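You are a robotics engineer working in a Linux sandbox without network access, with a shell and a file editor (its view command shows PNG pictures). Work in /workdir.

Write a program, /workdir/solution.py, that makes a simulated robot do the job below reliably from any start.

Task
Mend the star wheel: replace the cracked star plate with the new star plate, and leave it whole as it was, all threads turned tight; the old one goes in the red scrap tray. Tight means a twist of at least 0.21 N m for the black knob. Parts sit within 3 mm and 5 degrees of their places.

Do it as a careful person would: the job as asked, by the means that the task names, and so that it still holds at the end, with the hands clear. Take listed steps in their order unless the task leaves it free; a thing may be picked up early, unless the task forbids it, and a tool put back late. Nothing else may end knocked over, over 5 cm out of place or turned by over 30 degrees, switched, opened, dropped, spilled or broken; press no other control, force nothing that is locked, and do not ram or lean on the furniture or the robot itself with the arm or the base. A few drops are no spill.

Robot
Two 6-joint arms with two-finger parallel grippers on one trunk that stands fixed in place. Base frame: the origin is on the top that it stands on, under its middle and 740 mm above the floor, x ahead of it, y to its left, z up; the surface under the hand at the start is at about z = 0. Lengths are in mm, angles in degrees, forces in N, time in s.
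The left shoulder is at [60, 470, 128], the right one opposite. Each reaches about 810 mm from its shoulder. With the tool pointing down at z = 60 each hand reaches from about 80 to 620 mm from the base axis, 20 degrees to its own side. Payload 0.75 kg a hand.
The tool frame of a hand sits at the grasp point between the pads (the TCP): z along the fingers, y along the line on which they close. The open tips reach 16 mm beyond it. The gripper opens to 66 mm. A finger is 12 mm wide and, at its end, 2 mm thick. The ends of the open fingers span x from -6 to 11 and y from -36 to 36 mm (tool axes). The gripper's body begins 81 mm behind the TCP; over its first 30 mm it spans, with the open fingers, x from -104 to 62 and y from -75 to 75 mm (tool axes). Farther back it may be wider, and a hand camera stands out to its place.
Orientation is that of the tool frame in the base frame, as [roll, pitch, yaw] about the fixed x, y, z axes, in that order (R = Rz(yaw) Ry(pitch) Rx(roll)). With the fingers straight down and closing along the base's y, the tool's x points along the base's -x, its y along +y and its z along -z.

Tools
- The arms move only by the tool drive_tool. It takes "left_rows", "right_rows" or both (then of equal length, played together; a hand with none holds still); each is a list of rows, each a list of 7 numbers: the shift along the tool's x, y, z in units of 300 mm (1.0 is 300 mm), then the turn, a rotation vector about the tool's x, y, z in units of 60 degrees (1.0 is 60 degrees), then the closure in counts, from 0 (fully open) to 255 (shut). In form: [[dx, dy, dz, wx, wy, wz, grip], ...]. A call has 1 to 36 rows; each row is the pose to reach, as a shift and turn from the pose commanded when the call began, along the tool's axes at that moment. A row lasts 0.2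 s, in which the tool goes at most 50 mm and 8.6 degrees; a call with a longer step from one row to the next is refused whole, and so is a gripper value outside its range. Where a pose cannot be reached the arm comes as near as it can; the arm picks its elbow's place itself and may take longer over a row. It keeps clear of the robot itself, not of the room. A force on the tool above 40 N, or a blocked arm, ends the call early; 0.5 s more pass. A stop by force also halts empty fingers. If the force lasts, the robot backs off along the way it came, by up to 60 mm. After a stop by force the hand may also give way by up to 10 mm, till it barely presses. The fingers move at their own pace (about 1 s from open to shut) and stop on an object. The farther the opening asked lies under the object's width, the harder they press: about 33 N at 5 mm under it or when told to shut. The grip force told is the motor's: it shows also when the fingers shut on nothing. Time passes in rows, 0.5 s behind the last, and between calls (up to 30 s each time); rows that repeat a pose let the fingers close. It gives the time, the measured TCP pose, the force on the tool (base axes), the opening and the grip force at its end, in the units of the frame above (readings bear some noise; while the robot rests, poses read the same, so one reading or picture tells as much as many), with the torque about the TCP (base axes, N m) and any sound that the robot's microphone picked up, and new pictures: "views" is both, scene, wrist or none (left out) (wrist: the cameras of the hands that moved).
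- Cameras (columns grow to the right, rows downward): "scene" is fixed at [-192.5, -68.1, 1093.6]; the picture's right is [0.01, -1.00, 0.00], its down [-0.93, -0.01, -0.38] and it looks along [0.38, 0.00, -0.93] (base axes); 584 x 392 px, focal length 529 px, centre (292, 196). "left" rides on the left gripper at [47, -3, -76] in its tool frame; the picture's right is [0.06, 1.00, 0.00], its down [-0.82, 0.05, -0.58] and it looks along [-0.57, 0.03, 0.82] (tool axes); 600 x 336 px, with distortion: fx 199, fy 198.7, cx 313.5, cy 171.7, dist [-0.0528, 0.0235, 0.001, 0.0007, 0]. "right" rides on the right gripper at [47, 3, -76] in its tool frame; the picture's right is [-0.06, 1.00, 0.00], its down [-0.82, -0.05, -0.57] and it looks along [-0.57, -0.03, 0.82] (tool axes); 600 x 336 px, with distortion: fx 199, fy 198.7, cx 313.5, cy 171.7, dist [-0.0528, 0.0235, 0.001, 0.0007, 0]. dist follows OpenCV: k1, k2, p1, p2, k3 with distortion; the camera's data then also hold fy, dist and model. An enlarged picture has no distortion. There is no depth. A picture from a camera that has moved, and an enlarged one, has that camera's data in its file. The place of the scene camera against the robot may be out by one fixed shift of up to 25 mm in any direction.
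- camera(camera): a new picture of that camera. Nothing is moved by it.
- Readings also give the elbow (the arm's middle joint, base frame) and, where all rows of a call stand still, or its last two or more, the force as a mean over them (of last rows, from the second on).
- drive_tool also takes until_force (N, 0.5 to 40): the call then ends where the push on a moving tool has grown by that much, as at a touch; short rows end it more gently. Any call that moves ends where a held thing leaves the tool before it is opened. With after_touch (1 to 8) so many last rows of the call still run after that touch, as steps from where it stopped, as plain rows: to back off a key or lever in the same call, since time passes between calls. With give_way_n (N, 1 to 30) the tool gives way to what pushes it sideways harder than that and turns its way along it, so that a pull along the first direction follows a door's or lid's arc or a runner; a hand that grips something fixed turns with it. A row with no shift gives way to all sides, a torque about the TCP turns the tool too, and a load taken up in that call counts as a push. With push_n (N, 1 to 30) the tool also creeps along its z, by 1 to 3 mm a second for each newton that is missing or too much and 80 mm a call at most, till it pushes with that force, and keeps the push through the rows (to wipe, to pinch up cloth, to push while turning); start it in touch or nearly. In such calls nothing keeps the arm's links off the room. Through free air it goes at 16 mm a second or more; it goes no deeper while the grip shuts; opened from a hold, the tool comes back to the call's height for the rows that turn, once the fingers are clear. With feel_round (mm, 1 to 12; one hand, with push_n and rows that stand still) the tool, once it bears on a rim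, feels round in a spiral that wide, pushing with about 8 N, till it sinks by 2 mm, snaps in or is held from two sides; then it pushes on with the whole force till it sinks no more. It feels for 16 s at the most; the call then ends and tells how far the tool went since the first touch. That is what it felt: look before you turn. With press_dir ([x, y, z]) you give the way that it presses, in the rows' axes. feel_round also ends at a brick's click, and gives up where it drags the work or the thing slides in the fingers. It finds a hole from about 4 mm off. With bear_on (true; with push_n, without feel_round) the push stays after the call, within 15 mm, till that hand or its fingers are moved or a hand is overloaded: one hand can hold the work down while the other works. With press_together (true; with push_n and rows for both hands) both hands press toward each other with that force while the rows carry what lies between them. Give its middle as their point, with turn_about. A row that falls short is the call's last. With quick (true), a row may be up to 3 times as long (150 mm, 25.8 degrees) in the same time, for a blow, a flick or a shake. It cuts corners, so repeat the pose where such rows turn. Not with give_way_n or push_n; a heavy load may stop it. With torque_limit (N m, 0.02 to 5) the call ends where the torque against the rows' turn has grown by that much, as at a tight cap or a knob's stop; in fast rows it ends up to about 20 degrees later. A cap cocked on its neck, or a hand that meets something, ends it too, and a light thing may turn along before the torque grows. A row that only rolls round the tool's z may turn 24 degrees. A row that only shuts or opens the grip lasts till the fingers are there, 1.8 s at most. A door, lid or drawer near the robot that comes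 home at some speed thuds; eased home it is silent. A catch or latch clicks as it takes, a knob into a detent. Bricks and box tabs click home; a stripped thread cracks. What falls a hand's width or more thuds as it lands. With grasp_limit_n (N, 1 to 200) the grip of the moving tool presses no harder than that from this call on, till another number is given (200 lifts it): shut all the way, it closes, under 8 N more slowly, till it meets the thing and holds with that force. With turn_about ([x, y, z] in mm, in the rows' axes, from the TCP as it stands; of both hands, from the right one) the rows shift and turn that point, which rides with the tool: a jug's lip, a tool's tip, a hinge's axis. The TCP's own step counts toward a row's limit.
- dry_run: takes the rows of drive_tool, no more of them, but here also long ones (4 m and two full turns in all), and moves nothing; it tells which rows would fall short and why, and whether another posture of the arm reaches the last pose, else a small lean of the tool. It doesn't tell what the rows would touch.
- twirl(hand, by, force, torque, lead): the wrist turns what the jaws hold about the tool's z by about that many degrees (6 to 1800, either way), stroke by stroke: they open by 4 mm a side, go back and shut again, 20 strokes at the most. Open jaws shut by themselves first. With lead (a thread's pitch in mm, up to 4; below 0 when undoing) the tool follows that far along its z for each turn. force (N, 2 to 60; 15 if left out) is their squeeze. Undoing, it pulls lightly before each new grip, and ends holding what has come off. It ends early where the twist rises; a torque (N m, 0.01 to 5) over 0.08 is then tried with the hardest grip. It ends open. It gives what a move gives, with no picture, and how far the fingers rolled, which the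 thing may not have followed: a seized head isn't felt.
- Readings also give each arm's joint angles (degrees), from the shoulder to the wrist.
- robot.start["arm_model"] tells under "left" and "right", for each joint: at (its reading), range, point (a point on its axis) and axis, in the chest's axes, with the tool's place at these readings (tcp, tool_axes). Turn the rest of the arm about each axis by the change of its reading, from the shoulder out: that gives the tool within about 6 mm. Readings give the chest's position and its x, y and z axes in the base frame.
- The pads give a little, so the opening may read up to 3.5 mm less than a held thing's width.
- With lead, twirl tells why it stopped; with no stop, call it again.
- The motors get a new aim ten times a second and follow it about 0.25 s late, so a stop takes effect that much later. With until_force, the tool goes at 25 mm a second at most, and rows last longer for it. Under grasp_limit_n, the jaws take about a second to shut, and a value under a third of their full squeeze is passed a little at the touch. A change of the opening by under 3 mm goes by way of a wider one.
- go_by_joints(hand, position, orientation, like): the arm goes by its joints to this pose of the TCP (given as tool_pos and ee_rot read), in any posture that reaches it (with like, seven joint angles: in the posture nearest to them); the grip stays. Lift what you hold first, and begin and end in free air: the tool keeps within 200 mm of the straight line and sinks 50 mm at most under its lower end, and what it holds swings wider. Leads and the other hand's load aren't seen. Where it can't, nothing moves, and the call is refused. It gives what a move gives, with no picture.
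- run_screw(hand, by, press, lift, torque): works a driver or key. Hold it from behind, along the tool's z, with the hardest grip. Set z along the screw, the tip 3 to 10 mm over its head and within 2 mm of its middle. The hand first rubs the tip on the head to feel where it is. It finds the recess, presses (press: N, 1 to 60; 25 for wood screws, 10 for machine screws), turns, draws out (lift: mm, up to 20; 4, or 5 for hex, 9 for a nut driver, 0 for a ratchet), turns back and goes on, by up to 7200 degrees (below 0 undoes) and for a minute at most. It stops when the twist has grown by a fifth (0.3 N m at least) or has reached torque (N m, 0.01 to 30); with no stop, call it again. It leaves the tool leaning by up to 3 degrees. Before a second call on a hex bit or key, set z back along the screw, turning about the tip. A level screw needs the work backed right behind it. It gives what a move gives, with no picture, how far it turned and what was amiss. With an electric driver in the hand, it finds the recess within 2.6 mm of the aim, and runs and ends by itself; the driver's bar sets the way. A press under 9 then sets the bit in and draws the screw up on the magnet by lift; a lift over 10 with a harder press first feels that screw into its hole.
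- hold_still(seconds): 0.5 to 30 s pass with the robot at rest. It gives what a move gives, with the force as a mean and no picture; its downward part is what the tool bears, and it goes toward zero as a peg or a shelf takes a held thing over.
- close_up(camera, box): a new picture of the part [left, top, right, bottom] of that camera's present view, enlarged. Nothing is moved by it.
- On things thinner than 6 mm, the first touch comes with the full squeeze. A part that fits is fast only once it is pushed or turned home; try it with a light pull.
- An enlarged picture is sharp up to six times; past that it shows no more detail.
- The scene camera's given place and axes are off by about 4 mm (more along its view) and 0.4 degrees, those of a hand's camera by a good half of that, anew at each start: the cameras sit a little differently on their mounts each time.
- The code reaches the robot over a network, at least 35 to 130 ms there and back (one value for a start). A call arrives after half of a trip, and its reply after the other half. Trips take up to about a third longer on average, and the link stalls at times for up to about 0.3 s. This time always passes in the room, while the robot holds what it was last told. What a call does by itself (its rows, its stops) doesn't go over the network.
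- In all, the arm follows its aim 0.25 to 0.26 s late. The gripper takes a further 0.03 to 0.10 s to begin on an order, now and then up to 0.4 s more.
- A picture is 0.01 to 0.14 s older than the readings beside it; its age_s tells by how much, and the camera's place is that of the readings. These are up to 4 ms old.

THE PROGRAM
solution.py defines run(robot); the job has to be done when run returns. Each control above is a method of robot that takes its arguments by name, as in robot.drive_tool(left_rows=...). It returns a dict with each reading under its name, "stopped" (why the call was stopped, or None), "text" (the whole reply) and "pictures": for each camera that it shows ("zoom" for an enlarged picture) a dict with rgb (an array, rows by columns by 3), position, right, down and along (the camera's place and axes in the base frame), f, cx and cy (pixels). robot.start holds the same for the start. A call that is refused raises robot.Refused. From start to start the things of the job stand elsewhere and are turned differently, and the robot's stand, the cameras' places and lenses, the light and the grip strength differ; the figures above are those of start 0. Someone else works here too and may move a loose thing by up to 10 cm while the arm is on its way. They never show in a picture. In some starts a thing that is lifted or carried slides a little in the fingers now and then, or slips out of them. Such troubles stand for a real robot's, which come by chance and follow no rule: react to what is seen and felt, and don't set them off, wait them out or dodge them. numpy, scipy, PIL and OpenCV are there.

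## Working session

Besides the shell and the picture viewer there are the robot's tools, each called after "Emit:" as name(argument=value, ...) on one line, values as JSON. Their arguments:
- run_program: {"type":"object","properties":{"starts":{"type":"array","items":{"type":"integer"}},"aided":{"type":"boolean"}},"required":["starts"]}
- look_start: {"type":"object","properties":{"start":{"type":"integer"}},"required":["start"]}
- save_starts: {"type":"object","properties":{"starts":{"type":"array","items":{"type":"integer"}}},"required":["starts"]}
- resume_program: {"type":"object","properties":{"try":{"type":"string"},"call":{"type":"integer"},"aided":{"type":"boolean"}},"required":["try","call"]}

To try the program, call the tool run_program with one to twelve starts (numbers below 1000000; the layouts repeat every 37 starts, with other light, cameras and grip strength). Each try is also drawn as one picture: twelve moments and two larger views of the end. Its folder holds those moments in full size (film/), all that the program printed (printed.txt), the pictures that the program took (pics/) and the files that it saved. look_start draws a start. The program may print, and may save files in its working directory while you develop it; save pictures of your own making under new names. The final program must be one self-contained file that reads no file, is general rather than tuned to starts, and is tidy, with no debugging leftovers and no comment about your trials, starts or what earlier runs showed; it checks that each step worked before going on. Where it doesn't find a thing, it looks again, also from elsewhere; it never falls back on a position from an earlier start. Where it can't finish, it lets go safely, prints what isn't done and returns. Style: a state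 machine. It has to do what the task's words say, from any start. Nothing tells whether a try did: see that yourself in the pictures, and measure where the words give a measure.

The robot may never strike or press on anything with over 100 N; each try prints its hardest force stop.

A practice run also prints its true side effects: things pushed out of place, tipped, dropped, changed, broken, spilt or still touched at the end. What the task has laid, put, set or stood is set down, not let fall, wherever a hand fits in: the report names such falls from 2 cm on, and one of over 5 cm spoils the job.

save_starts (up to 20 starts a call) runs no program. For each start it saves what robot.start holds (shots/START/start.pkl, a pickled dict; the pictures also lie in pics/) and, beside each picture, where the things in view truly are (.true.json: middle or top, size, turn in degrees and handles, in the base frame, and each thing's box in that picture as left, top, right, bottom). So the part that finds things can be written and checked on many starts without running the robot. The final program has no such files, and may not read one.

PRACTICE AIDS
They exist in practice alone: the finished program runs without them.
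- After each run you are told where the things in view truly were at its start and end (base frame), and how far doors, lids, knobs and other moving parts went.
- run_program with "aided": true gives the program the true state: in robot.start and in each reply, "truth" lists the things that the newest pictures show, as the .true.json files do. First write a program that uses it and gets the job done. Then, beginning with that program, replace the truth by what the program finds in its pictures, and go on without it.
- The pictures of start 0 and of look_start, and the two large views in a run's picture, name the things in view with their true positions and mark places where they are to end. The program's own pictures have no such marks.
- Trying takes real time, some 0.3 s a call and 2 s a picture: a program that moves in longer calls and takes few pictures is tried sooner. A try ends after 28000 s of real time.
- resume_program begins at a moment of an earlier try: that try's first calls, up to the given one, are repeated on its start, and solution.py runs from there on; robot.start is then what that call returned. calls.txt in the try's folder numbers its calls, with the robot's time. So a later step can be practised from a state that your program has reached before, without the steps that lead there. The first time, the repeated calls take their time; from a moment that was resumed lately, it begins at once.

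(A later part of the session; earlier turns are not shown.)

```bash
cd /workdir && ls runs/038_start29/ runs/038_start29/pics && cat runs/038_start29/printed.txt && cat src/4_table.py
```

```text
runs/038_start29/:
calls.txt
film
film.png
pics
printed.txt
solution.py

runs/038_start29/pics:
000_left.json
000_left.png
000_right.json
000_right.png
000_scene.json
000_scene.png
005_zoom.json
005_zoom.png
007_zoom.json
007_zoom.png
010_right.json
010_right.png
012_right.json
012_right.png
015_right.json
015_right.png
017_right.json
017_right.png
019_right.json
019_right.png
022_right.json
022_right.png
027_zoom.json
027_zoom.png
030_zoom.json
030_zoom.png
033_right.json
033_right.png
035_right.json
035_right.png
038_right.json
038_right.png
040_right.json
040_right.png
042_right.json
042_right.png
045_right.json
045_right.png
050_zoom.json
050_zoom.png
053_zoom.json
053_zoom.png
056_right.json
056_right.png
058_right.json
058_right.png
061_right.json
061_right.png
063_right.json
063_right.png
065_right.json
065_right.png
068_right.json
068_right.png
Not finished: the star wheel is not to be seen. Left to do: all of it.
# ---------------------------------------------------------------------------
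# The table, seen as a plan
# ---------------------------------------------------------------------------

CELL = 2.0
PLAN = np.stack(np.meshgrid(np.arange(-100, 660, CELL), np.arange(-760, 760, CELL)), -1)
TRAY_HALF, TRAY_RIM, TRAY_FLOOR = 105.0, 28.0, 4.0


def is_blue(rgb):
    return (rgb[..., 2] > 1.9 * rgb[..., 0]) & (rgb[..., 2] > 1.15 * rgb[..., 1]) & (rgb[..., 2] > 60)


def is_red(rgb):
    return (rgb[..., 0] > 1.5 * rgb[..., 1]) & (rgb[..., 0] > 1.35 * rgb[..., 2]) & (rgb[..., 0] > 50)


def distance_from(xy):
    return np.linalg.norm(PLAN - np.asarray(xy)[:2], axis=-1)


def room_in(mask):
    """How far each cell lies from the nearest one outside mask."""
    return CELL * ndimage.distance_transform_edt(mask)


def peak(scores):
    return PLAN.reshape(-1, 2)[scores.argmax()], float(scores.max())


def unwarp(view, points):
    """The colours that the view gives to a grid of points, and which of them it shows from above."""
    pixels, rays = view.project(points), points - view.camera[:3, 3]
    steep = np.hypot(rays[..., 0], rays[..., 1]) < -1.5 * rays[..., 2]
    return sample(view.rgb, pixels), ndimage.binary_erosion(view.shows(pixels) & steep, iterations=3)


def plan(view, z):
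    return unwarp(view, np.dstack([PLAN, np.full(PLAN.shape[:2], z)]))


def correlate(layer, stamp):
    return cv2.filter2D(layer.astype(np.float32), -1, stamp.astype(np.float32), borderType=cv2.BORDER_CONSTANT)


@functools.cache
def plate_stamp(yaw):
    """The edge field of a plate that is turned by yaw, as a plan."""
    half = int(PLATE_RADIUS / CELL) + 1
    points, normals = (part @ upright((0, 0), 0, yaw)[:2, :2].T for part in OUTLINE)
    stamp = np.zeros((2 * half + 1, 2 * half + 1, 2))
    np.add.at(stamp, tuple(np.round(points / CELL).astype(int).T[::-1] + half), doubled(normals) / len(points))
    return stamp


def match_plate(view, around, span, coarse=1):
    """The best match of a star plate in the plane of the pose around, and within span of it."""
    line = np.arange(-span - PLATE_RADIUS, span + PLATE_RADIUS, CELL)
    cells = np.stack(np.meshgrid(line, line, [PLATE_THICK]), -1)[:, :, 0]
    image, seen = unwarp(view, apply(around, cells))
    field = edge_field(image, coarse, 1 / coarse) * seen[..., None]
    within, matches = np.abs(cells).max(2) <= span, []
    for yaw in range(0, 60, 3 * coarse):
        scores = within * sum(correlate(field[..., k], plate_stamp(yaw)[..., k]) for k in (0, 1))
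        matches.append((around @ upright(cells.reshape(-1, 3)[scores.argmax()], 0, yaw), float(scores.max())))
    return best_of(matches)


def match_blobs(view, z):
    """For each cell, how fully edges close round it at the distance of a small part's outline."""
    image, seen = plan(view, z)
    field, sides = edge_field(image, 0.8, 1.5) * seen[..., None], []
    for way in map(toward, range(0, 360, 45)):
        facing = cv2.GaussianBlur(np.maximum(field @ doubled(way[None])[0], 0), (0, 0), 1.0)
        inner, outer = (np.round(12 + radius / CELL * way).astype(int).tolist() for radius in (7, 20))
        sides.append(cv2.dilate(facing, cv2.line(np.zeros((25, 25), np.uint8), inner, outer, 1), borderValue=0))
    return np.sort(sides, axis=0)[:3].mean(0)


def fit_blue_plate(view, xy, z):
    """The pose of the blue plate near xy in a view whose own pose may be well out. Gives what fit gives."""
    stencil = copy.copy(view)
    stencil.rgb = np.dstack([is_blue(view.rgb) * np.float32(100)] * 3)
    shape, spread, fits = plate_shape(holes=False, faces=False), (20, 20, 20, 6, 6, 10), []
    for level in z + np.arange(-24, 25, 8):
        T, _ = match_plate(stencil, upright(xy, level), 100)
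        T, _ = fit([stencil], shape, T, spread, (10, 10, 8, 6, 4, 3, 2))
        fits.append(fit([view], shape, T, spread, (2, 1.5, 1.5)))
    return best_of(fits)


def knobs_aligned(view, plate):
    """The plate's pose, turned by one tooth if that puts its holes under the black knobs."""
    tops = np.array([circle(10, PLATE_THICK + 22, 20, stud)[0] for stud in STUDS])
    return min((plate, turned(plate, 60)), key=lambda T: is_blue(sample(view.rgb, view.project(apply(T, tops)))).mean())


def holes_are_odd(view, plate):
    """Whether the plate's holes lie one tooth on from where its pose has them."""
    even, odd = (slide(view, holes_shape, turned(plate, yaw), 1, 0.5)[1] for yaw in (0, 60))
    return odd > even


def match_tray(views):
    """The pose of the square that fits the red in the views best, and the share of it that is seen red."""
    evidence = np.zeros(PLAN.shape[:2])
    for view in views:
        image, seen = plan(view, TRAY_RIM)
        evidence += seen * np.where(is_red(image), 1, -1)
    line = np.arange(-150, 151, CELL)
    cells, matches = np.stack(np.meshgrid(line, line), -1), []
    for yaw in range(-45, 45, 3):
        stamp = np.abs(cells @ upright((0, 0), 0, yaw)[:2, :2]).max(2) <= TRAY_HALF
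        xy, score = peak(correlate(np.sign(evidence), stamp / stamp.sum()))
        matches.append((upright(xy, TRAY_FLOOR, yaw), score))
    return best_of(matches)


def plain_cells(view):
    """The cells in which the view shows nothing but table, and all that it shows."""
    image, shown = plan(view, 0)
    if not shown.any():
        return shown, shown
    shade = cv2.GaussianBlur(image, (0, 0), 1.0) / (np.median(image[shown], axis=0) + 1)
    slope = np.hypot(*np.gradient(shade, CELL, axis=(0, 1))).max(2)
    return shown & (slope < 0.009) & (shade.min(2) > 0.6), shown


class Table:
    """The part of the table that is bare before any part is laid on it."""

    def __init__(self, views, low_things):
        plain = np.any([room_in(plain_cells(view)[0]) > 8 for view in views], axis=0)
        patches, _ = ndimage.label(room_in(plain) >= 25)
        wide = (patches > 0) & (np.bincount(patches.ravel())[patches] >= 150)
        near = np.isin(patches, patches[PLAN[..., 0] < 290])  # farther out, a plain patch may be a thing's side
        self.bare = room_in(~(wide & near)) < 30
        low = np.any([self.bare] + [distance_from(xy) < radius for xy, radius in low_things], axis=0)
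        self.elbow_room = np.float32(room_in(low) - room_in(~low))  # the distance from all that may be tall

    def room_at(self, points):
        return sample(self.elbow_room, (points[None, :, :2] - PLAN[0, 0]) / CELL)[0]

    def detour(self, start, end, vias, shoulder):
        """Of the poses vias, that by way of which the hand best keeps off tall things and its own shoulder."""
        def cost(via):
            way = np.vstack([np.linspace(start, via, 15), np.linspace(via, end, 15)])[:, :3, 3]
            out = np.linalg.norm(way[:, :2] - shoulder, axis=1)
            cramped = np.maximum(140 - self.room_at(way), 0) + 3 * np.maximum(160 - out, 0)
            return np.linalg.norm(np.diff(way, axis=0), axis=1) @ (1 + (cramped[1:] / 40) ** 2)

        return min(vias, key=cost)
```

View /workdir/runs/038_start29/film.png

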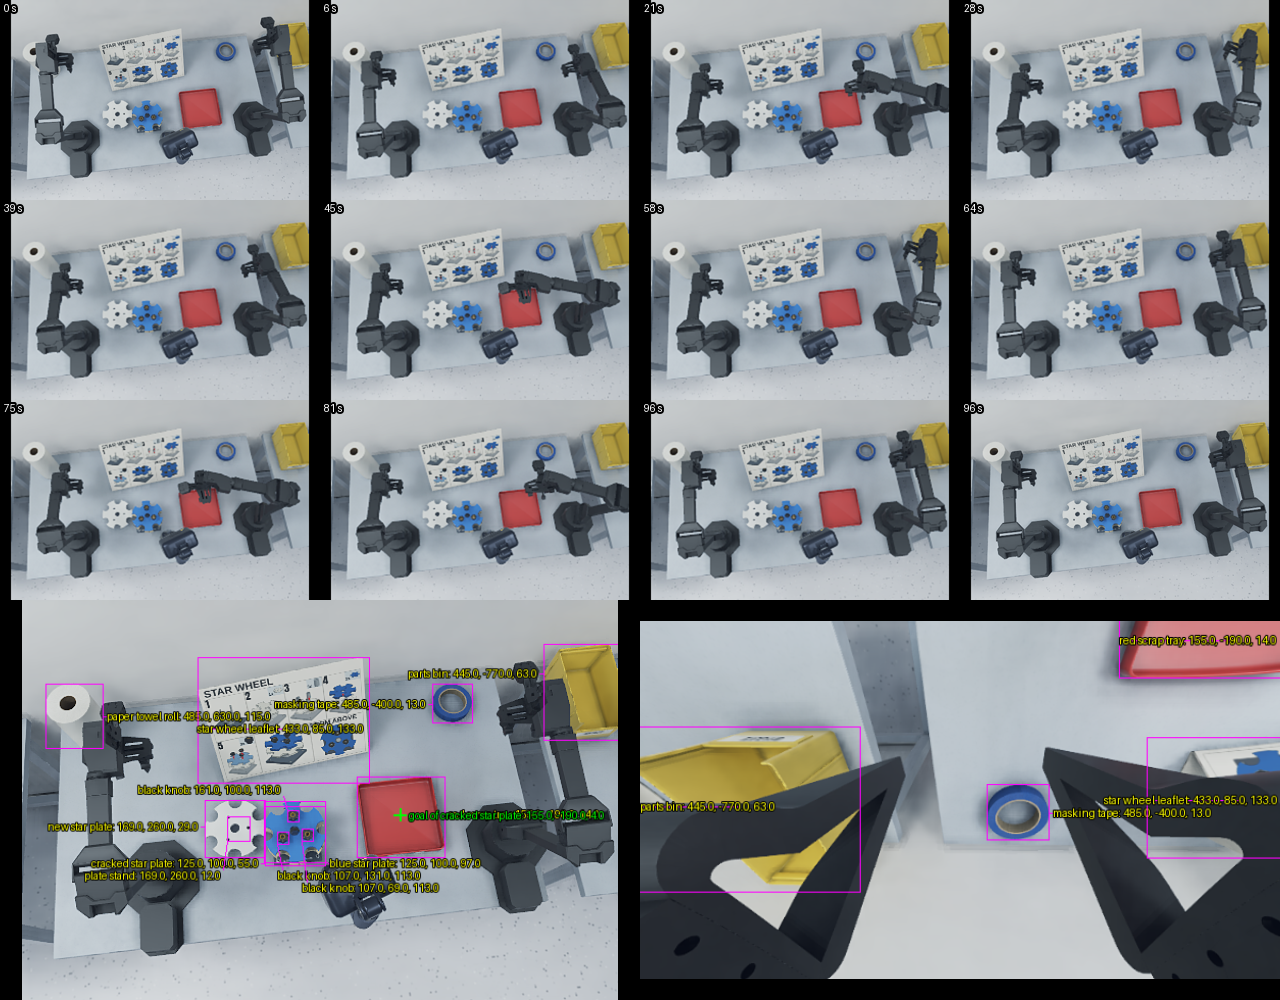

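```bash
cd /workdir && cat src/8_job.py
```

```text
# ---------------------------------------------------------------------------
# The state machine
# ---------------------------------------------------------------------------

SWING = 158.0  # a stroke rolls the hand from this twist on one side to the same on the other
STROKE_TRAVEL = 1.25 * 2 * SWING / 360
TIGHT = 0.42  # N m as read: the 0.21 asked for, with a margin for the wrist's friction
AIMS = [(0, 0)] + [radius * toward(angle) for radius in (0.7, 1.5) for angle in (270, 90, 0, 180)]  # about a seat
SLIPS = ([pose(turn=(0, tip, 0)) for tip in sorted(range(-49, 50, 7), key=abs)]
         + [pose((0, 0, z)) for z in (5, 10, 15, 20)])  # how a part may have shifted between the fingers
PATIENCE = 24  # fresh starts and setbacks allowed for one task


@dataclass
class Task:
    part: Part
    arm: Arm
    goal: str
    hold: np.ndarray | None = None
    stopover: np.ndarray | None = None  # the point on which the part is laid on its way, to be taken anew
    troubles: int = 0
    aims: int = 0  # how often the part has been offered to the studs

    def __str__(self):
        return f"{self.part.name} to the {self.goal}"


class Job:
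    def __init__(self, robot):
        self.arms = [Arm(robot, "right"), Arm(robot, "left")]
        self.wheel = self.scene = None
        self.tasks = []
        self.false_starts = 0
        self.trouble = "too many attempts"

    def run(self):
        state = self.prepare
        while state:
            try:
                state = state()
            except Setback as setback:
                self.trouble = str(setback)
                state = self.recover

    @property
    def task(self):
        return self.tasks[0]

    @property
    def part(self):
        return self.task.part

    @property
    def spot(self):
        """The point on which the part would be laid next."""
        return self.part.spot if self.task.stopover is None else self.task.stopover

    # -- states: getting to know the place

    def prepare(self):
        for arm in sorted(self.arms, key=lambda arm: abs(arm.tool[1, 3])):
            arm.park()
        for arm in self.arms:
            for yaw in (0, 40, -40):
                arm.move(hand_down(arm.shoulder + (220, 0), 130, yaw))
                if arm.calibrate():
                    break
            else:
                raise Setback(f"the {arm.side} camera does not see the fingers as it should")
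        return self.find_wheel

    def find_wheel(self):
        """Find the wheel's place, and with it what is amiss in each joint's reading."""
        sightings = []
        for arm in self.arms:
            sightings += self.sight_blue_plate(arm)
            arm.park()

        def misses(unknown):
            top, offsets = upright(unknown[:2], UPPER_SEAT, unknown[2]), unknown[3:].reshape(2, 6)
            terms = [(offsets / (1.5, 1, 1, 3, 3, 3)).ravel()]
            for arm, joints, in_hand in sightings:
                plate = arm.chain.forward(joints + offsets[self.arms.index(arm)])[0] @ in_hand
                plate = turned(plate, 60 * round((unknown[2] - heading(plate[:3, 0])) / 60))
                terms.append(gap(top, plate) / (0.7, 0.7, 0.7, 0.3, 0.3, 0.3))
            return np.concatenate(terms)

        arm, joints, in_hand = sightings[0]
        first = arm.chain.forward(joints)[0] @ in_hand
        start = np.r_[first[:2, 3], wrap(heading(first[:3, 0]), 120), np.zeros(12)]
        best = optimize.least_squares(misses, start, loss="soft_l1").x
        self.wheel = upright(best[:2], 0, best[2])
        for arm, offsets in zip(self.arms, best[3:].reshape(2, 6)):
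            arm.offsets = offsets
        return self.survey

    def survey(self):
        """Find the tray, the new plate and room to lay parts down, and draw up the tasks."""
        views, centre = [], self.wheel[:2, 3]
        for shift in (0, 40):
            for arm in self.arms:
                for lookout in self.lookouts(arm):
                    arm.travel(pose((shift, 0, 0)) @ lookout)
                    views.append(arm.look())
                arm.park()
            tray, red = match_tray(views)
            plates = [match_plate(view, upright(view.camera[:2, 3], STAND_TOP), 280) for view in views]
            new, score = best_of((T, score * (norm(T[:2, 3] - centre) > 130)) for T, score in plates)
            if red > 0.7 and score > 0.4:
                break
        else:
            raise Setback("the new plate or the tray is not to be seen")
        scene = self.scene = Scene(self.arms, self.wheel, tray, new, views)
        fitter, scrapper = self.nearest_arm(new[:2, 3]), self.nearest_arm(tray[:2, 3])
        for arm in self.arms:
            arm.table = scene.table
        for part in sorted(scene.upper, key=lambda part: -part.kind.radius):
            part.spot = scene.free_spot(part, [fitter])
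        self.tasks = [Task(part, fitter, "table") for part in reversed(scene.upper)]
        self.tasks += [Task(scene.cracked, scrapper, "tray")]
        self.tasks += [Task(part, fitter, "wheel") for part in [scene.new] + scene.upper]
        return self.begin_task

    # -- states: taking a part

    def begin_task(self):
        task, part = self.task, self.part
        task.troubles += 1
        if task.troubles > PATIENCE:
            return self.give_up
        arm = self.arm_for(part.middle)
        direct = arm is task.arm and (part.standing or part.kind is PLATE)
        task.stopover = None if direct else self.scene.free_spot(part, [task.arm, arm], stopover=True)
        part.pose, task.hold = self.scene.choose_hold(arm, part, self.spot)
        part.failed += (part.pose @ task.hold,)
        return self.take if direct and task.goal != "table" else self.check_spot

    def check_spot(self):
        """Make sure that nothing has come to lie where the part is to be laid."""
        arm, task, part, table = self.arm, self.task, self.part, self.scene.table
        for _ in range(4):
            arm.travel(arm.vantage(self.spot, 220, 20))
            plain, shown = plain_cells(arm.look())
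            taken = shown & ~plain & (distance_from(self.spot) < part.kind.radius + 12)
            taken &= distance_from(part.middle) > part.kind.radius + 20
            if taken.sum() < 25:
                break
            table.bare &= room_in(~taken) > 15
            if task.stopover is None:
                part.spot = self.scene.free_spot(part, [arm])
            else:
                task.stopover = self.scene.free_spot(part, [task.arm, arm], stopover=True)
        return self.take

    def take(self):
        arm, task, part = self.arm, self.task, self.part
        arm.jaws(part.kind.opening)
        if part.kind is PLATE and task.goal == "wheel" and arm is task.arm and part.pose[2, 3] < STAND_TOP + 8:
            return self.size_up
        return self.approach_knob if part.kind is KNOB and part.on_studs else self.pick

    def size_up(self):
        """Sight the wheel from where the hand will mount the plate, since the plate will hide it then."""
        arm, part, hold = self.arm, self.part, self.task.hold
        arm.travel(part.pose @ hold @ pose((0, 0, -56)))
        if not self.sight_part(part.pose, 12):
            return self.search
        self.scene.keep_spot(part)
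        hold = pose(turn=(0, 0, -60 * holes_are_odd(arm.look(), part.pose))) @ PLATE.hold
        seat, _ = self.scene.handiest(arm, part, part.seat, hold, PLATE.fits_every)
        arm.travel(at_height(seat @ hold, STUD_TOP + 40))
        self.sight_wheel()
        return self.pick

    def approach_knob(self):
        self.arm.travel(raised(self.on_knob(0), 42))
        self.measure_knob()
        screwing = self.task.goal == "wheel" and self.part.pose[2, 3] < THREAD_START - 1
        self.arm.travel(raised(self.on_knob(SWING if screwing else -SWING), 26))
        return self.screw if screwing else self.unscrew

    def unscrew(self):
        arm, knob = self.arm, self.part
        for stroke in range(12):
            self.clasp_knob(-SWING)
            if stroke or knob.pose[2, 3] < THREAD_START - 0.6:
                guard = {"torque_limit": 0.3} if knob.pose[2, 3] > KNOB_SEAT + 3 else {}
                arm.roll(arm.twist(arm.tool) - SWING, sink=-STROKE_TRAVEL, **guard)
            knob.pose = raised(knob.pose, min(STROKE_TRAVEL, THREAD_START - knob.pose[2, 3]))
            if knob.pose[2, 3] > THREAD_START - 0.6 and arm.comes_free():
                return self.lift
            self.swing_back(-SWING)
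        raise Setback("the knob does not come off")

    def pick(self):
        arm, part, kind, hold = self.arm, self.part, self.part.kind, self.task.hold

        def short_by(distance):
            return part.pose @ hold @ pose((0, 0, -distance))

        if hold is not kind.hold:
            clear = kind.height
        elif kind is SPACER and part.on_studs:
            clear = STUD_TOP + 26 - short_by(0)[2, 3]
        else:
            clear = kind.height + 26 - hold[2, 3]
        roomy = hold is kind.hold and self.scene.table.room_at(apply(short_by(0), BODY)).min() > 5
        guard = {} if roomy else {"until_force": 18}
        arm.travel(short_by(clear + 39), **guard)
        if not self.sight_part(part.pose, 12):
            return self.search
        arm.move(short_by(clear), **guard)
        arm.settle(short_by(clear), 1.5, 3)
        if not self.sight_part(part.pose, 4):
            return self.search
        odd = kind is PLATE and holes_are_odd(arm.look(), part.pose)
        tips_near_table = hold is not kind.hold or (kind is PLATE and part.pose[2, 3] < 12)
        target = raised(short_by(0), 1.0 if tips_near_table else 0.0)
        arm.move(raised(target, 1), stride=5, until_force=18)
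        arm.settle(target, 0.6, 1.0 if kind is PLATE or tips_near_table else 1.8)
        part.pose = turned(part.pose, 60 * odd)
        self.shut()
        part.proven += (arm.tool,)
        return self.lift

    def lift(self):
        arm, part = self.arm, self.part
        clear = raised(arm.tool, STUD_TOP + 12 - part.pose[2, 3]) if part.on_studs else arm.tool @ pose((0, 0, -25))
        z = clear[2, 3] + part.kind.radius * norm(part.pose[:2, 2])
        arm.move(at_height(clear, min(z, arm.TRAVEL + 40)), stride=5, until_force=28)
        self.sight_load()
        if arm is self.task.arm and self.task.goal == "tray":
            return self.scrap
        return self.mount if arm is self.task.arm and self.task.goal == "wheel" and self.well_held() else self.lay

    # -- states: putting it in its place

    def lay(self):
        task, part = self.task, self.part
        self.set_down(self.spot)
        if not self.sight_part(part.pose, 8):
            return self.search
        return self.end_task if task.goal == "table" and task.stopover is None and part.standing else self.begin_task

    def scrap(self):
        self.sight_tray()
        self.set_down(self.spot)
        return self.check_tray

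    def check_tray(self):
        self.sight_tray()
        self.arm.travel(self.arm.vantage(self.part.middle, 170))
        if not self.sight_part(self.part.pose, 12):
            return self.search
        return self.end_task if self.scene.scrapped() else self.begin_task

    def mount(self):
        arm, part, kind = self.arm, self.part, self.part.kind
        if kind is KNOB:
            seat = upright(part.seat[:2, 3], KNOB_SEAT)
            seat = turned(seat, SWING - arm.twist(seat @ inverse(part.grip)))
        else:
            seat, _ = self.scene.handiest(arm, part, part.seat, inverse(part.grip), kind.fits_every)

        def hand(z, shift=(0, 0)):
            return pose((*shift, 0)) @ at_height(seat, z) @ inverse(part.grip)

        arm.travel(hand(STUD_TOP + 16))
        for _ in range(5):
            arm.settle(hand(STUD_TOP + 14), 1.5, 3)
            self.sight_load()
            if not self.well_held():
                return self.lay
            if kind is not PLATE:
                self.sight_wheel()
            aimed = functools.partial(hand, shift=AIMS[self.task.aims % len(AIMS)])
            self.task.aims += 1
            arm.move(aimed(STUD_TOP + 5))
            arm.settle(aimed(STUD_TOP + 5), 0.35, point=part.grip[:3, 3])
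            if self.start_thread(aimed(THREAD_START)) if kind is KNOB else self.slide_on(aimed):
                break
            arm.move(hand(STUD_TOP + 14), stride=5)
        else:
            raise Setback(f"the {part.name} does not go onto the studs")
        if kind is KNOB:
            part.pose = at_height(part.seat, THREAD_START - STROKE_TRAVEL)
            self.swing_back(SWING)
            return self.screw
        part.pose = seat
        self.let_go(STUD_TOP + 40 - arm.tool[2, 3])
        return self.check_seat

    def check_seat(self):
        part = self.part
        if not self.sight_part(part.seat, 4, own_landmark=False):
            return self.search
        off = gap(part.seat, part.pose)
        if norm(off[:2]) > 4 or off[2] > 2.7 or norm(off[3:]) > 2.5:
            raise Setback(f"the {part.name} is not seated")
        return self.end_task

    def screw(self):
        arm, knob = self.arm, self.part
        for _ in range(14):
            self.clasp_knob(SWING)
            left = knob.pose[2, 3] - KNOB_SEAT
            step, limit = (22, 0.25) if left > STROKE_TRAVEL + 0.4 else (9, 0.16)
            tight = arm.roll(arm.twist(arm.tool) + SWING, step, torque_limit=limit) and self.tighten()
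            knob.pose = raised(knob.pose, -np.clip(left, 0, STROKE_TRAVEL))
            if tight:
                self.let_go(28)
                self.measure_knob()
                if knob.pose[2, 3] < KNOB_SEAT + 1.2:
                    return self.end_task
                break
            self.swing_back(SWING)
        self.trouble = "the knob does not go home"
        self.task.troubles += PATIENCE // 4
        self.swing_back(-SWING)
        return self.unscrew if self.task.troubles <= PATIENCE else self.give_up

    def end_task(self):
        done = self.tasks.pop(0)
        if self.tasks:
            return self.begin_task
        if done.goal == "tray":
            return self.finish
        self.tasks = [Task(self.scene.cracked, self.nearest_arm(self.scene.tray[:2, 3]), "tray")]
        self.arm_for(self.scene.tray[:2, 3])
        return self.check_tray

    def finish(self):
        with contextlib.suppress(Setback):  # the hand is clear of the work already
            self.arm.park()
        print("The star wheel is mended, and the cracked plate is in the scrap tray.")

    # -- states: when something has gone wrong

    def recover(self):
        if self.scene is None:
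            self.false_starts += 1
            return self.prepare if self.false_starts < 3 else self.give_up
        if self.task.troubles > PATIENCE:
            return self.give_up
        self.task.troubles += 1
        arm, part = self.arm, self.part
        arm.relax()
        if part.grip is not None:
            part.pose = arm.tool @ part.grip
            if arm.holding and arm.comes_free():
                return self.lift if self.task.troubles % 4 else self.unload
        with contextlib.suppress(Setback):
            self.let_go(np.clip(150 - arm.tool[2, 3], 5, 60))
        return self.search

    def unload(self):
        """Set the part down by feel, to take it anew."""
        self.put_aside()
        return self.search

    def search(self):
        """Look for the part farther and farther from where it last was."""
        part, tried = self.part, []
        for twist, strict in ((0, True), (70, False)):
            unseen = (self.scene.table.elbow_room > -20) & (PLAN[..., 0] > 30)
            for _ in range(20):
                xy, _ = peak(-distance_from(part.middle) - 1e4 * ~unseen)
                arm = self.arm_for(xy)
                arm.jaws(66)
                arm.travel(arm.vantage(np.maximum(xy, (150, -np.inf)), 305, 20, twist))
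                view = arm.look(np.r_[xy, 20], 330)
                if self.spot_plate(view, xy) if part.kind is PLATE else self.spot_small_part(view, tried, strict):
                    return self.begin_task
                unseen &= distance_from(xy) > 80
                if part.kind is not PLATE:
                    view.hide(apply(self.wheel, circle(70, KNOB_SEAT)[0]))
                    unseen &= room_in(plan(view, 0)[1]) < 25
        self.trouble = f"the {part.name} is nowhere to be seen"
        return self.give_up

    def give_up(self):
        with contextlib.suppress(Setback):
            if self.arm.holding and self.arm.comes_free():
                self.put_aside()
        for arm in self.arms:
            with contextlib.suppress(Setback):
                arm.relax()
                arm.jaws(max(arm.width + 12, 36))
                arm.park()
        print(f"Not finished: {self.trouble}. Left to do: {', '.join(map(str, self.tasks)) or 'all of it'}.")

    # -- looking

    @staticmethod
    def lookouts(arm):
        """Poses from which the hand's camera covers its half of the table."""
        side = np.sign(arm.shoulder[1])
        places = (290, 540, 40), (290, 460, 0), (260, 270, 0), (160, 250, 0), (60, 240, 0), (170, 170, -90)
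        return [hand_down((x, side * y), 250, side * yaw) for x, y, yaw in places]

    def sight_blue_plate(self, arm):
        """The blue plate's pose in the tool's frame, from several of the arm's postures."""
        for lookout in reversed(self.lookouts(arm)):
            arm.travel(lookout)
            image, seen = plan(arm.look(), KNOB_SEAT)
            blue = is_blue(image) & seen & (PLAN[..., 0] < 380)
            xy, share = peak(ndimage.gaussian_filter(blue.astype(float), 40 / CELL))
            if share < 0.25:
                continue
            sightings = []
            for twist, z in ((0, 200), (50, 170), (-50, 170)):
                arm.travel(arm.vantage(xy, z, 45, twist))
                view = arm.look()
                plate, share = fit_blue_plate(view, xy, UPPER_SEAT)
                if share > 0.6 and lean(plate) < 12:
                    xy = plate[:2, 3]
                    sightings.append((arm, arm.joints, inverse(arm.tool) @ knobs_aligned(view, plate)))
            if len(sightings) > 1:
                return sightings
        raise Setback("the star wheel is not to be seen")

    def sight_wheel(self):
        """Put the arm's pose right by how its camera sees the uppermost plate, or else the hub."""
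        shape, known = self.scene.landmark()
        view = self.arm.look()
        for span in (4, 20):
            seen, share = seek(view, shape, known, span, (6, 6, 6, 2, 2, 2))
            if share > 0.55:
                return self.arm.correct(known @ inverse(seen) @ self.arm.tool)
        raise Setback("the wheel does not look as it should")

    def sight_part(self, guess, span, own_landmark=True):
        """Look for the part within span of guess, and note its pose if it is there."""
        part, kind = self.part, self.part.kind
        if part.on_studs and (kind is not PLATE or (part.seated and own_landmark)):
            self.sight_wheel()
        view = self.arm.look(apply(guess, (0, 0, 0.7 * kind.height)), kind.across)
        seen, share = seek(view, kind.shape, guess, span, kind.spread)
        if share > 0.5:
            part.pose = seen
        return share > 0.5

    def sight_load(self):
        """See how the part sits in the hand."""
        arm, part, kind = self.arm, self.part, self.part.kind
        if not arm.holding:
            raise Setback(f"the {part.name} has slipped out")
        view = arm.look(apply(arm.tool @ part.grip, (0, 0, 0.7 * kind.height)), kind.across)
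        view.camera = arm.mount
        found = []
        for slip in SLIPS:
            found.append(seek(view, kind.shape, slip @ part.grip, 7, kind.spread_held))
            if found[-1][1] > 0.7:
                break
        grip, share = best_of(found)
        if share < 0.5:
            raise Setback(f"the {part.name} is not to be seen in the hand")
        part.grip, part.pose = grip, arm.tool @ grip

    def sight_tray(self):
        """Find the tray anew, looking past the plate if that is in the hand."""
        arm, scene = self.arm, self.scene
        for _ in range(3):
            views = []
            for twist in (50, -50, 0):
                arm.travel(nudged(arm.vantage(scene.tray[:2, 3], 230, 60 * arm.holding), np.r_[0, 0, 0, 0, 0, twist]))
                views.append(arm.look())
                if arm.holding:
                    views[-1].hide(apply(arm.tool @ self.part.grip, circle(PLATE_RADIUS + 3, 5)[0]))
            tray, red = match_tray(views)
            if red < 0.15:
                raise Setback("the tray is not to be seen")
            moved = norm(gap(scene.tray, tray)[:2])
            scene.tray, scene.cracked.spot = tray, tray[:3, 3]
            if moved < 12:
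                break

    def spot_plate(self, view, xy):
        """Tell whether the view shows the lost plate near xy, and note its pose."""
        part, scene = self.part, self.scene
        others = [other.pose for other in scene.parts if other.kind is PLATE and other is not part]
        top = STUD_TOP + 15 if norm(xy - self.wheel[:2, 3]) < 180 else 40
        T = find_plate(view, xy, part is scene.blue, others, top)
        if T is not None:
            part.pose = turned(T, 60 * round(wrap(heading(part.seat[:, 0]) - heading(T[:, 0])) / 60))
        return T is not None

    def spot_small_part(self, view, tried, strict):
        """Tell whether the view shows the lost spacer or knob, and note its pose."""
        part, scene, eye = self.part, self.scene, view.camera[:3, 3]
        others = [other.middle for other in scene.parts if other.kind is not PLATE and other is not part]
        others += [apply(self.wheel, (*screw, 11)) for screw in FOOT_SCREWS]

        def open_lead(point):
            return (all(norm(np.cross(other - eye, point - eye)) > 14 * norm(point - eye) for other in others)
                    and sum(norm(hand[:3, 3] - point) < 30 for hand in part.failed) < 5)

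        leads = [(place, score - 0.15 * sum(norm(place - old) < 12 for old in tried))
                 for place, score in scene.leads(view, part) if open_lead(place + (0, 0, 14))]
        for place in ranked(lead for lead in leads if lead[1] > 0.32)[:30]:
            tried.append(place)
            on_its_stud = np.allclose(place, part.seat[:3, 3])
            T = identify(self.arm.look(place + (0, 0, 14), 70), part.kind, place, strict and not on_its_stud)
            if T is not None and open_lead(part.kind.middle(T)):
                part.pose = T
                return True
        return False

    def measure_knob(self):
        """See how high the knob stands on its stud."""
        knob = self.part
        self.sight_wheel()
        view = self.arm.look(apply(knob.pose, (0, 0, KNOB.height)), KNOB.across)
        guess = at_height(knob.seat, knob.pose[2, 3])
        seen, share = seek(view, ring_shape, guess, 4, (0.4, 0.4, 4, 0.3, 0.3, 0.1))
        if share < 0.55:
            raise Setback("the knob is not on its stud")
        knob.pose = upright(seen[:2, 3], seen[2, 3])

    # -- handling

    def nearest_arm(self, xy):
        return min(self.arms, key=lambda arm: norm(arm.shoulder - xy[:2]))

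    def arm_for(self, xy):
        """Go on with the task's arm if it reaches a part at xy, or else with the nearest."""
        arm = self.task.arm
        if norm(arm.shoulder - xy[:2]) - self.part.kind.hold[0, 3] > arm.reach(40):
            arm = self.nearest_arm(xy)
        if arm is not self.arm:
            self.arm.park()
            self.arm = arm
        return arm

    def shut(self):
        arm, part = self.arm, self.part
        arm.jaws(0)
        if not part.kind.widths[0] < arm.width < part.kind.widths[1]:
            raise Setback(f"the fingers have missed the {part.name}")
        part.grip, part.failed = inverse(arm.tool) @ part.pose, ()

    def well_held(self):
        """Whether the part sits straight enough in the hand to be mounted."""
        grip = self.part.grip
        if self.part.kind is KNOB:
            return grip[2, 2] < 0 and lean(grip) < 3 and norm(grip[:2, 3]) < 2
        return grip[2, 2] < 0 and lean(grip) < 8

    def let_go(self, distance):
        """Open the hand without pressing, and draw it back."""
        self.arm.relax()
        self.part.grip = None
        self.arm.jaws(self.part.kind.opening)
        self.arm.move(self.arm.tool @ pose((0, 0, -distance)), stride=10)

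    def set_down(self, spot):
        arm, part = self.arm, self.part
        place, _ = self.scene.placing(arm, part, inverse(part.grip), spot)
        arm.travel(raised(place, 45) @ inverse(part.grip))
        self.sight_load()
        arm.settle(raised(place, 40) @ inverse(part.grip), 1.0, 8)
        arm.touch_down(place @ inverse(part.grip))
        part.pose = place
        part.proven += (arm.tool,)
        self.let_go(55)

    def put_aside(self):
        """Set down what the hand holds without knowing how it sits there."""
        arm, part = self.arm, self.part
        arm.move(at_height(arm.tool, max(arm.tool[2, 3], 145)), stride=5)
        place, _ = self.scene.placing(arm, part, part.kind.hold, self.spot)
        arm.travel(raised(place, 45) @ part.kind.hold)
        arm.touch_down(place @ part.kind.hold, above=20)
        part.pose = place
        self.let_go(55)

    def slide_on(self, hand):
        """Let the part down the studs, and tell whether it went all the way. hand(z) holds it at the height z."""
        arm, part = self.arm, self.part

        def below(z):
            self.sight_load()
            return part.pose[2, 3] < z and lean(part.pose) < 3

        arm.move(hand(STUD_TOP - 6), stride=3)
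        if not below(STUD_TOP - 2.5):
            return False
        arm.touch_down(hand(part.seat[2, 3]))
        return part.kind is SPACER or below(part.seat[2, 3] + 2.7)  # a plate's sharp holes may catch on the way

    def on_knob(self, twist):
        xy, z = self.part.pose[:2, 3], self.part.pose[2, 3]
        return upright(xy, z, self.arm.outward(xy) + twist) @ KNOB.hold

    def clasp_knob(self, twist):
        self.measure_knob()
        target = self.on_knob(twist)
        if self.arm.tool[2, 3] > target[2, 3] + 8:
            self.arm.settle(at_height(target, self.arm.tool[2, 3]), 1.5, 3)
            self.arm.move(target, stride=5, until_force=18)
        self.arm.settle(target, 0.9)
        self.shut()

    def swing_back(self, twist):
        self.arm.relax()
        self.arm.jaws(KNOB.opening)
        self.arm.roll(self.arm.twist(self.arm.tool) - twist)

    def start_thread(self, target):
        """Set the knob on its stud, give it a stroke, and tell whether the thread has taken."""
        arm = self.arm
        arm.touch_down(target, above=3.5)
        arm.roll(arm.twist(arm.tool) + SWING, sink=STROKE_TRAVEL, torque_limit=0.25)
        arm.relax()
        return not arm.comes_free()

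    def tighten(self):
        """Turn the seated knob on in small steps, and tell whether it got tight."""
        arm, torques = self.arm, [0.0]
        while len(torques) < 14 and arm.twist(arm.tool) > -SWING - 4:
            arm.roll(3)
            torques.append(arm.torque)
            if min(torques[-2:]) > TIGHT - 0.05 and np.mean(torques[-2:]) > TIGHT:
                arm.lead[5] = 0  # so that relaxing does not turn it back
                return True
        return False


def run(robot):
    Job(robot).run()
```

```bash
cd /workdir && cat src/7_scene.py; cat runs/038_start29/calls.txt | head -70
```

```text
# ---------------------------------------------------------------------------
# What is known of the place, and where that leaves room for hands and parts
# ---------------------------------------------------------------------------

FINGER = np.vstack([np.linspace((-1.4, 2, 16), (-28, 9, -60), 16),
                    np.linspace((8.5, 2, 16), (24, 35, -60), 16)])  # its outer edges, with y counted from the pad
PALM = (-104, 25), (-60, 25), (-25, 75), (25, 75), (62, 25), (0, 25)
BODY = np.vstack([[(x, side * y, z) for x, y in PALM for side in (-1, 1) for z in (-81, -111, -141)]]
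                 + [circle(40, z, 4)[0] for z in (-180, -220, -260)])  # with what it sweeps as it comes in
REGRIPS = {90: -54, -90: 36, 180: 180}  # for each tilt, the slanted hold with which to go on from it


class Scene:
    def __init__(self, arms, wheel, tray, new_plate, views):
        def seated(name, kind, z, places):
            seats = [wheel @ upright(xy, z) for xy in places]
            return [Part(name, kind, seat, seat) for seat in seats]

        self.arms, self.wheel, self.tray, self.stand = arms, wheel, tray, new_plate[:2, 3]
        self.cracked, = seated("cracked plate", PLATE, LOWER_SEAT, [(0, 0)])
        self.cracked.spot = tray[:3, 3]
        self.new = Part("new plate", PLATE, new_plate, self.cracked.seat, spot=new_plate[:3, 3])
        self.blue, = seated("blue plate", PLATE, UPPER_SEAT, [(0, 0)])
        self.upper = seated("spacer", SPACER, SPACER_SEAT, STUDS) + [self.blue] + seated("knob", KNOB, KNOB_SEAT, STUDS)
        self.parts = [self.new, self.cracked] + self.upper
        low_things = [(wheel[:2, 3], 150), (new_plate[:2, 3], 115), (tray[:2, 3], 170)]
        self.table = Table(views, low_things + [(arm.shoulder, 170) for arm in arms])

    def keep_spot(self, plate):
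        """Where a plate is seen lying level, on the table or on the stand, it can be laid again."""
        if lean(plate.pose) < 3:
            plate.spot = np.r_[plate.pose[:2, 3], STAND_TOP * (plate.pose[2, 3] > STAND_TOP / 2)]
            self.stand = plate.spot[:2] if plate.spot[2] else self.stand

    def landmark(self):
        """The shape and pose of the uppermost plate on the wheel, or else of the hub."""
        plates = [part for part in self.parts if part.kind is PLATE and part.seated]
        return (plate_shape(holes=False), plates[-1].seat) if plates else (hub_shape, self.wheel)

    def scrapped(self):
        off = apply(inverse(self.tray), self.cracked.pose[:3, 3])
        return np.abs(off[:2]).max() < TRAY_HALF - PLATE_RADIUS + 10 and off[2] < 8 and lean(self.cracked.pose) < 4

    def things(self, but):
        """All but one part, as upright cylinders: x, y, radius, bottom and top."""
        side = np.arange(-TRAY_HALF, TRAY_HALF, 15)
        rim = [apply(turned(self.tray, yaw), (along, TRAY_HALF - 2, 0)) for along in side for yaw in range(0, 360, 90)]
        things = [(*point[:2], 5, 0, TRAY_RIM) for point in rim]
        things += [(*self.wheel[:2, 3], 72, 0, 9), (*self.wheel[:2, 3], 48, 0, LOWER_SEAT)]
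        things += [(*apply(self.wheel, (*stud, 0))[:2], 4, 0, STUD_TOP) for stud in STUDS]
        things += [(*self.stand, 50, 0, STAND_TOP), (0, 0, 45, 0, 400)]
        things += [(*arm.shoulder, radius, 0, top) for arm in self.arms for radius, top in ((97, 140), (70, 400))]
        things += [(*part.middle[:2], part.kind.radius, *(part.middle[2] + part.kind.height * np.array([-0.5, 0.5])))
                   for part in self.parts if part is not but]
        return np.array(things)

    def leads(self, view, part):
        """Points of the table, or of things on it, on which the view may show a small part, with their scores."""
        view = copy.deepcopy(view)
        leads = [(part.seat[:3, 3], 0.9 * view.shows(view.project(part.seat[:3, 3])))]
        supports = [(top, (x, y), radius) for x, y, radius, _, top in self.things(part)
                    if radius > 45 and top < STUD_TOP]
        for top, centre, radius in sorted(supports, reverse=True) + [(0, (0, 0), np.inf)]:
            scores = match_blobs(view, top + 14) * (distance_from(centre) < radius) * (self.table.elbow_room > -30)
            while (best := peak(scores))[1] > 0.3:
                leads.append((np.r_[best[0], top], best[1]))
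                scores[distance_from(best[0]) < 22] = 0
            view.hide(circle(40, top, centre=centre)[0])
        return leads

    def merits(self, arm, part, hands):
        """For each of the hand's poses: 0 if it has ample room there, and the less room the lower."""
        x, y, radius, bottom, top = self.things(part).T
        finger = FINGER + (0, part.kind.opening / 2, 0)
        fingers = np.vstack([finger, finger * (1, -1, 1)])

        def apart(points):
            """How far the points are from each thing, sideways and in height."""
            beside = np.hypot(points[:, :1] - x, points[:, 1:2] - y) - radius
            return beside, np.maximum(points[:, 2:] - top, bottom - points[:, 2:])

        def merit(hand):
            if hand[2, 2] > -0.4:
                return -1e5
            beside, over = apart(apply(hand, fingers))
            body = apply(hand, BODY)
            limits = [2 * arm.leeway(hand) - 10, arm.slack(hand @ pose((0, 0, -70)))]
            rooms = limits + [3 * beside[over < 1].min(), 2 * min(np.maximum(*apart(body)).min(), *body[:, 2]) - 16,
                              2 * self.table.room_at(body).min()]
            cramped = sum(max(30 - room, 0) + 10 * max(-room, 0) for room in rooms) + 3e3 * (min(limits) < 0)
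            failed, proven = (sum(norm(gap(T, hand)) < 25 for T in poses) for poses in (part.failed, part.proven))
            return -cramped - 200 * failed - 20 * (not proven) - 0.1 * abs(arm.twist(hand))

        return np.array([merit(hand) for hand in hands])

    def handiest(self, arm, part, T, hold, every):
        """Of the turns of the part's pose T by multiples of every, the one that suits the hold best, and its merit."""
        turns = [turned(T, yaw) for yaw in range(0, 360, every)]
        return best_of(zip(turns, self.merits(arm, part, [turn @ hold for turn in turns])))

    def placing(self, arm, part, hold, place):
        """The pose in which the part, held so, is best set down on the point place, and its merit."""
        options = []
        for tilt in [0] + [tilt for tilt in REGRIPS if abs(tilt) in part.kind.rests]:
            poses = [part.kind.resting(place, yaw, tilt) for yaw in range(0, 360, 15)]
            merits = self.merits(arm, part, [T @ hold for T in poses]) - 3 * abs(tilt)
            if tilt and merits.max() > -1e5:
                merits += self.merits(arm, part, [T @ part.kind.slanted(REGRIPS[tilt]) for T in poses])
            options += zip(poses, merits)
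        return best_of(options)

    def choose_hold(self, arm, part, spot):
        """The part's pose, turned about its axis to suit the hand, and a hold with which to lay it on spot."""
        kind, options = part.kind, []
        if part.standing:
            T, merit = self.handiest(arm, part, part.pose, kind.hold, kind.holds_every)
            if part.on_studs or merit > -170:
                return T, kind.hold
            options.append(((T, kind.hold), merit + 100))
        lying = kind is not PLATE and lean(part.pose) > 30
        ends = [part.pose] + [part.pose @ pose((0, 0, kind.height), (0, 180, 0))] * (lying and kind is SPACER)
        holds = [(kind.slanted(tip), 180 if lying else kind.holds_every) for tip in range(-162, 181, 18)]
        for hold, every in holds + [(kind.endwise(), 15)] * (lying and lean(part.pose) > 75):
            T, merit = best_of(self.handiest(arm, part, end, hold, every) for end in ends)
            if merit > -1e5:
                options.append(((T, hold), merit + self.placing(arm, part, hold, spot)[1]))
        return best_of(options)[0]

    def free_spot(self, part, arms, stopover=False):
        """A bare point of the table that the arms reach, with room for the part and the fingers.

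        A stopover needs room for slanted holds too, but may lie where another part is to be laid later.
        """
        free = self.table.bare.copy()
        for other in self.parts:
            for place in (other.middle, None if stopover else other.spot):
                if other is not part and place is not None:
                    free &= distance_from(place) > other.kind.radius
        out, from_wheel = distance_from(arms[0].shoulder), distance_from(self.wheel[:2, 3])
        behind_wheel = PLAN[..., 0] - self.wheel[0, 3]
        rooms = [3 * (room_in(free) - max(40, part.kind.radius + 12)), out - (280 if stopover else 185),
                 self.table.elbow_room - (110 if stopover else 60), from_wheel - (260 if stopover else 220),
                 behind_wheel - 40, 260 - behind_wheel]
        rooms += [10 * (arm.reach(60) - distance_from(arm.shoulder)) for arm in arms]
        merit = sum(10 * np.minimum(room, 0) for room in rooms) + np.minimum(self.table.elbow_room, 130)
        merit += 2 * stopover * np.minimum(room_in(free), 120) - 0.4 * out - 0.2 * from_wheel - 1e5 * ~free
        return np.r_[peak(merit)[0], 0.0]


1 1.8 s drive_tool
2 3.4 s drive_tool
3 6.2 s drive_tool
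4 6.3 s close_up
5 9.3 s drive_tool
6 9.4 s close_up
7 14.7 s drive_tool
8 14.8 s camera
9 19.3 s drive_tool
10 19.4 s camera
11 21.2 s drive_tool
12 21.3 s camera
13 23.2 s drive_tool
14 23.3 s camera
15 25.8 s drive_tool
16 25.9 s camera
17 28.3 s drive_tool
18 28.4 s camera
19 31.3 s drive_tool
20 33.7 s drive_tool
21 36.3 s drive_tool
22 36.4 s close_up
23 39.3 s drive_tool
24 39.4 s close_up
25 44.7 s drive_tool
26 44.8 s camera
27 49.1 s drive_tool
28 49.2 s camera
29 51.0 s drive_tool
30 51.1 s camera
31 53.0 s drive_tool
32 53.1 s camera
33 55.6 s drive_tool
34 55.7 s camera
35 58.1 s drive_tool
36 58.2 s camera
37 61.1 s drive_tool
38 63.5 s drive_tool
39 66.1 s drive_tool
40 66.2 s close_up
41 69.3 s drive_tool
42 69.4 s close_up
43 74.7 s drive_tool
44 74.7 s camera
45 79.2 s drive_tool
46 79.3 s camera
47 81.2 s drive_tool
48 81.3 s camera
49 83.2 s drive_tool
50 83.3 s camera
51 85.7 s drive_tool
52 85.8 s camera
53 88.3 s drive_tool
54 88.4 s camera
55 89.5 s drive_tool
56 91.9 s drive_tool
57 92.9 s drive_tool
58 95.7 s drive_tool
```

```bash
cd /workdir && python3 -c "
from PIL import Image
import glob
fs=['005_zoom','007_zoom','010_right','012_right','015_right','017_right','019_right','022_right']
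W=Image.new('RGB',(1200,336*4))
for i,f in enumerate(fs):
    im=Image.open(f'runs/038_start29/pics/{f}.png').convert('RGB'); print(f,im.size)
    im.thumbnail((600,336)); W.paste(im,((i%2)*600,(i//2)*336))
W.save('/tmp/a.png')"
```

```text
005_zoom (600, 332)
007_zoom (600, 332)
010_right (600, 336)
012_right (600, 336)
015_right (600, 336)
017_right (600, 336)
019_right (600, 336)
022_right (600, 336)
```

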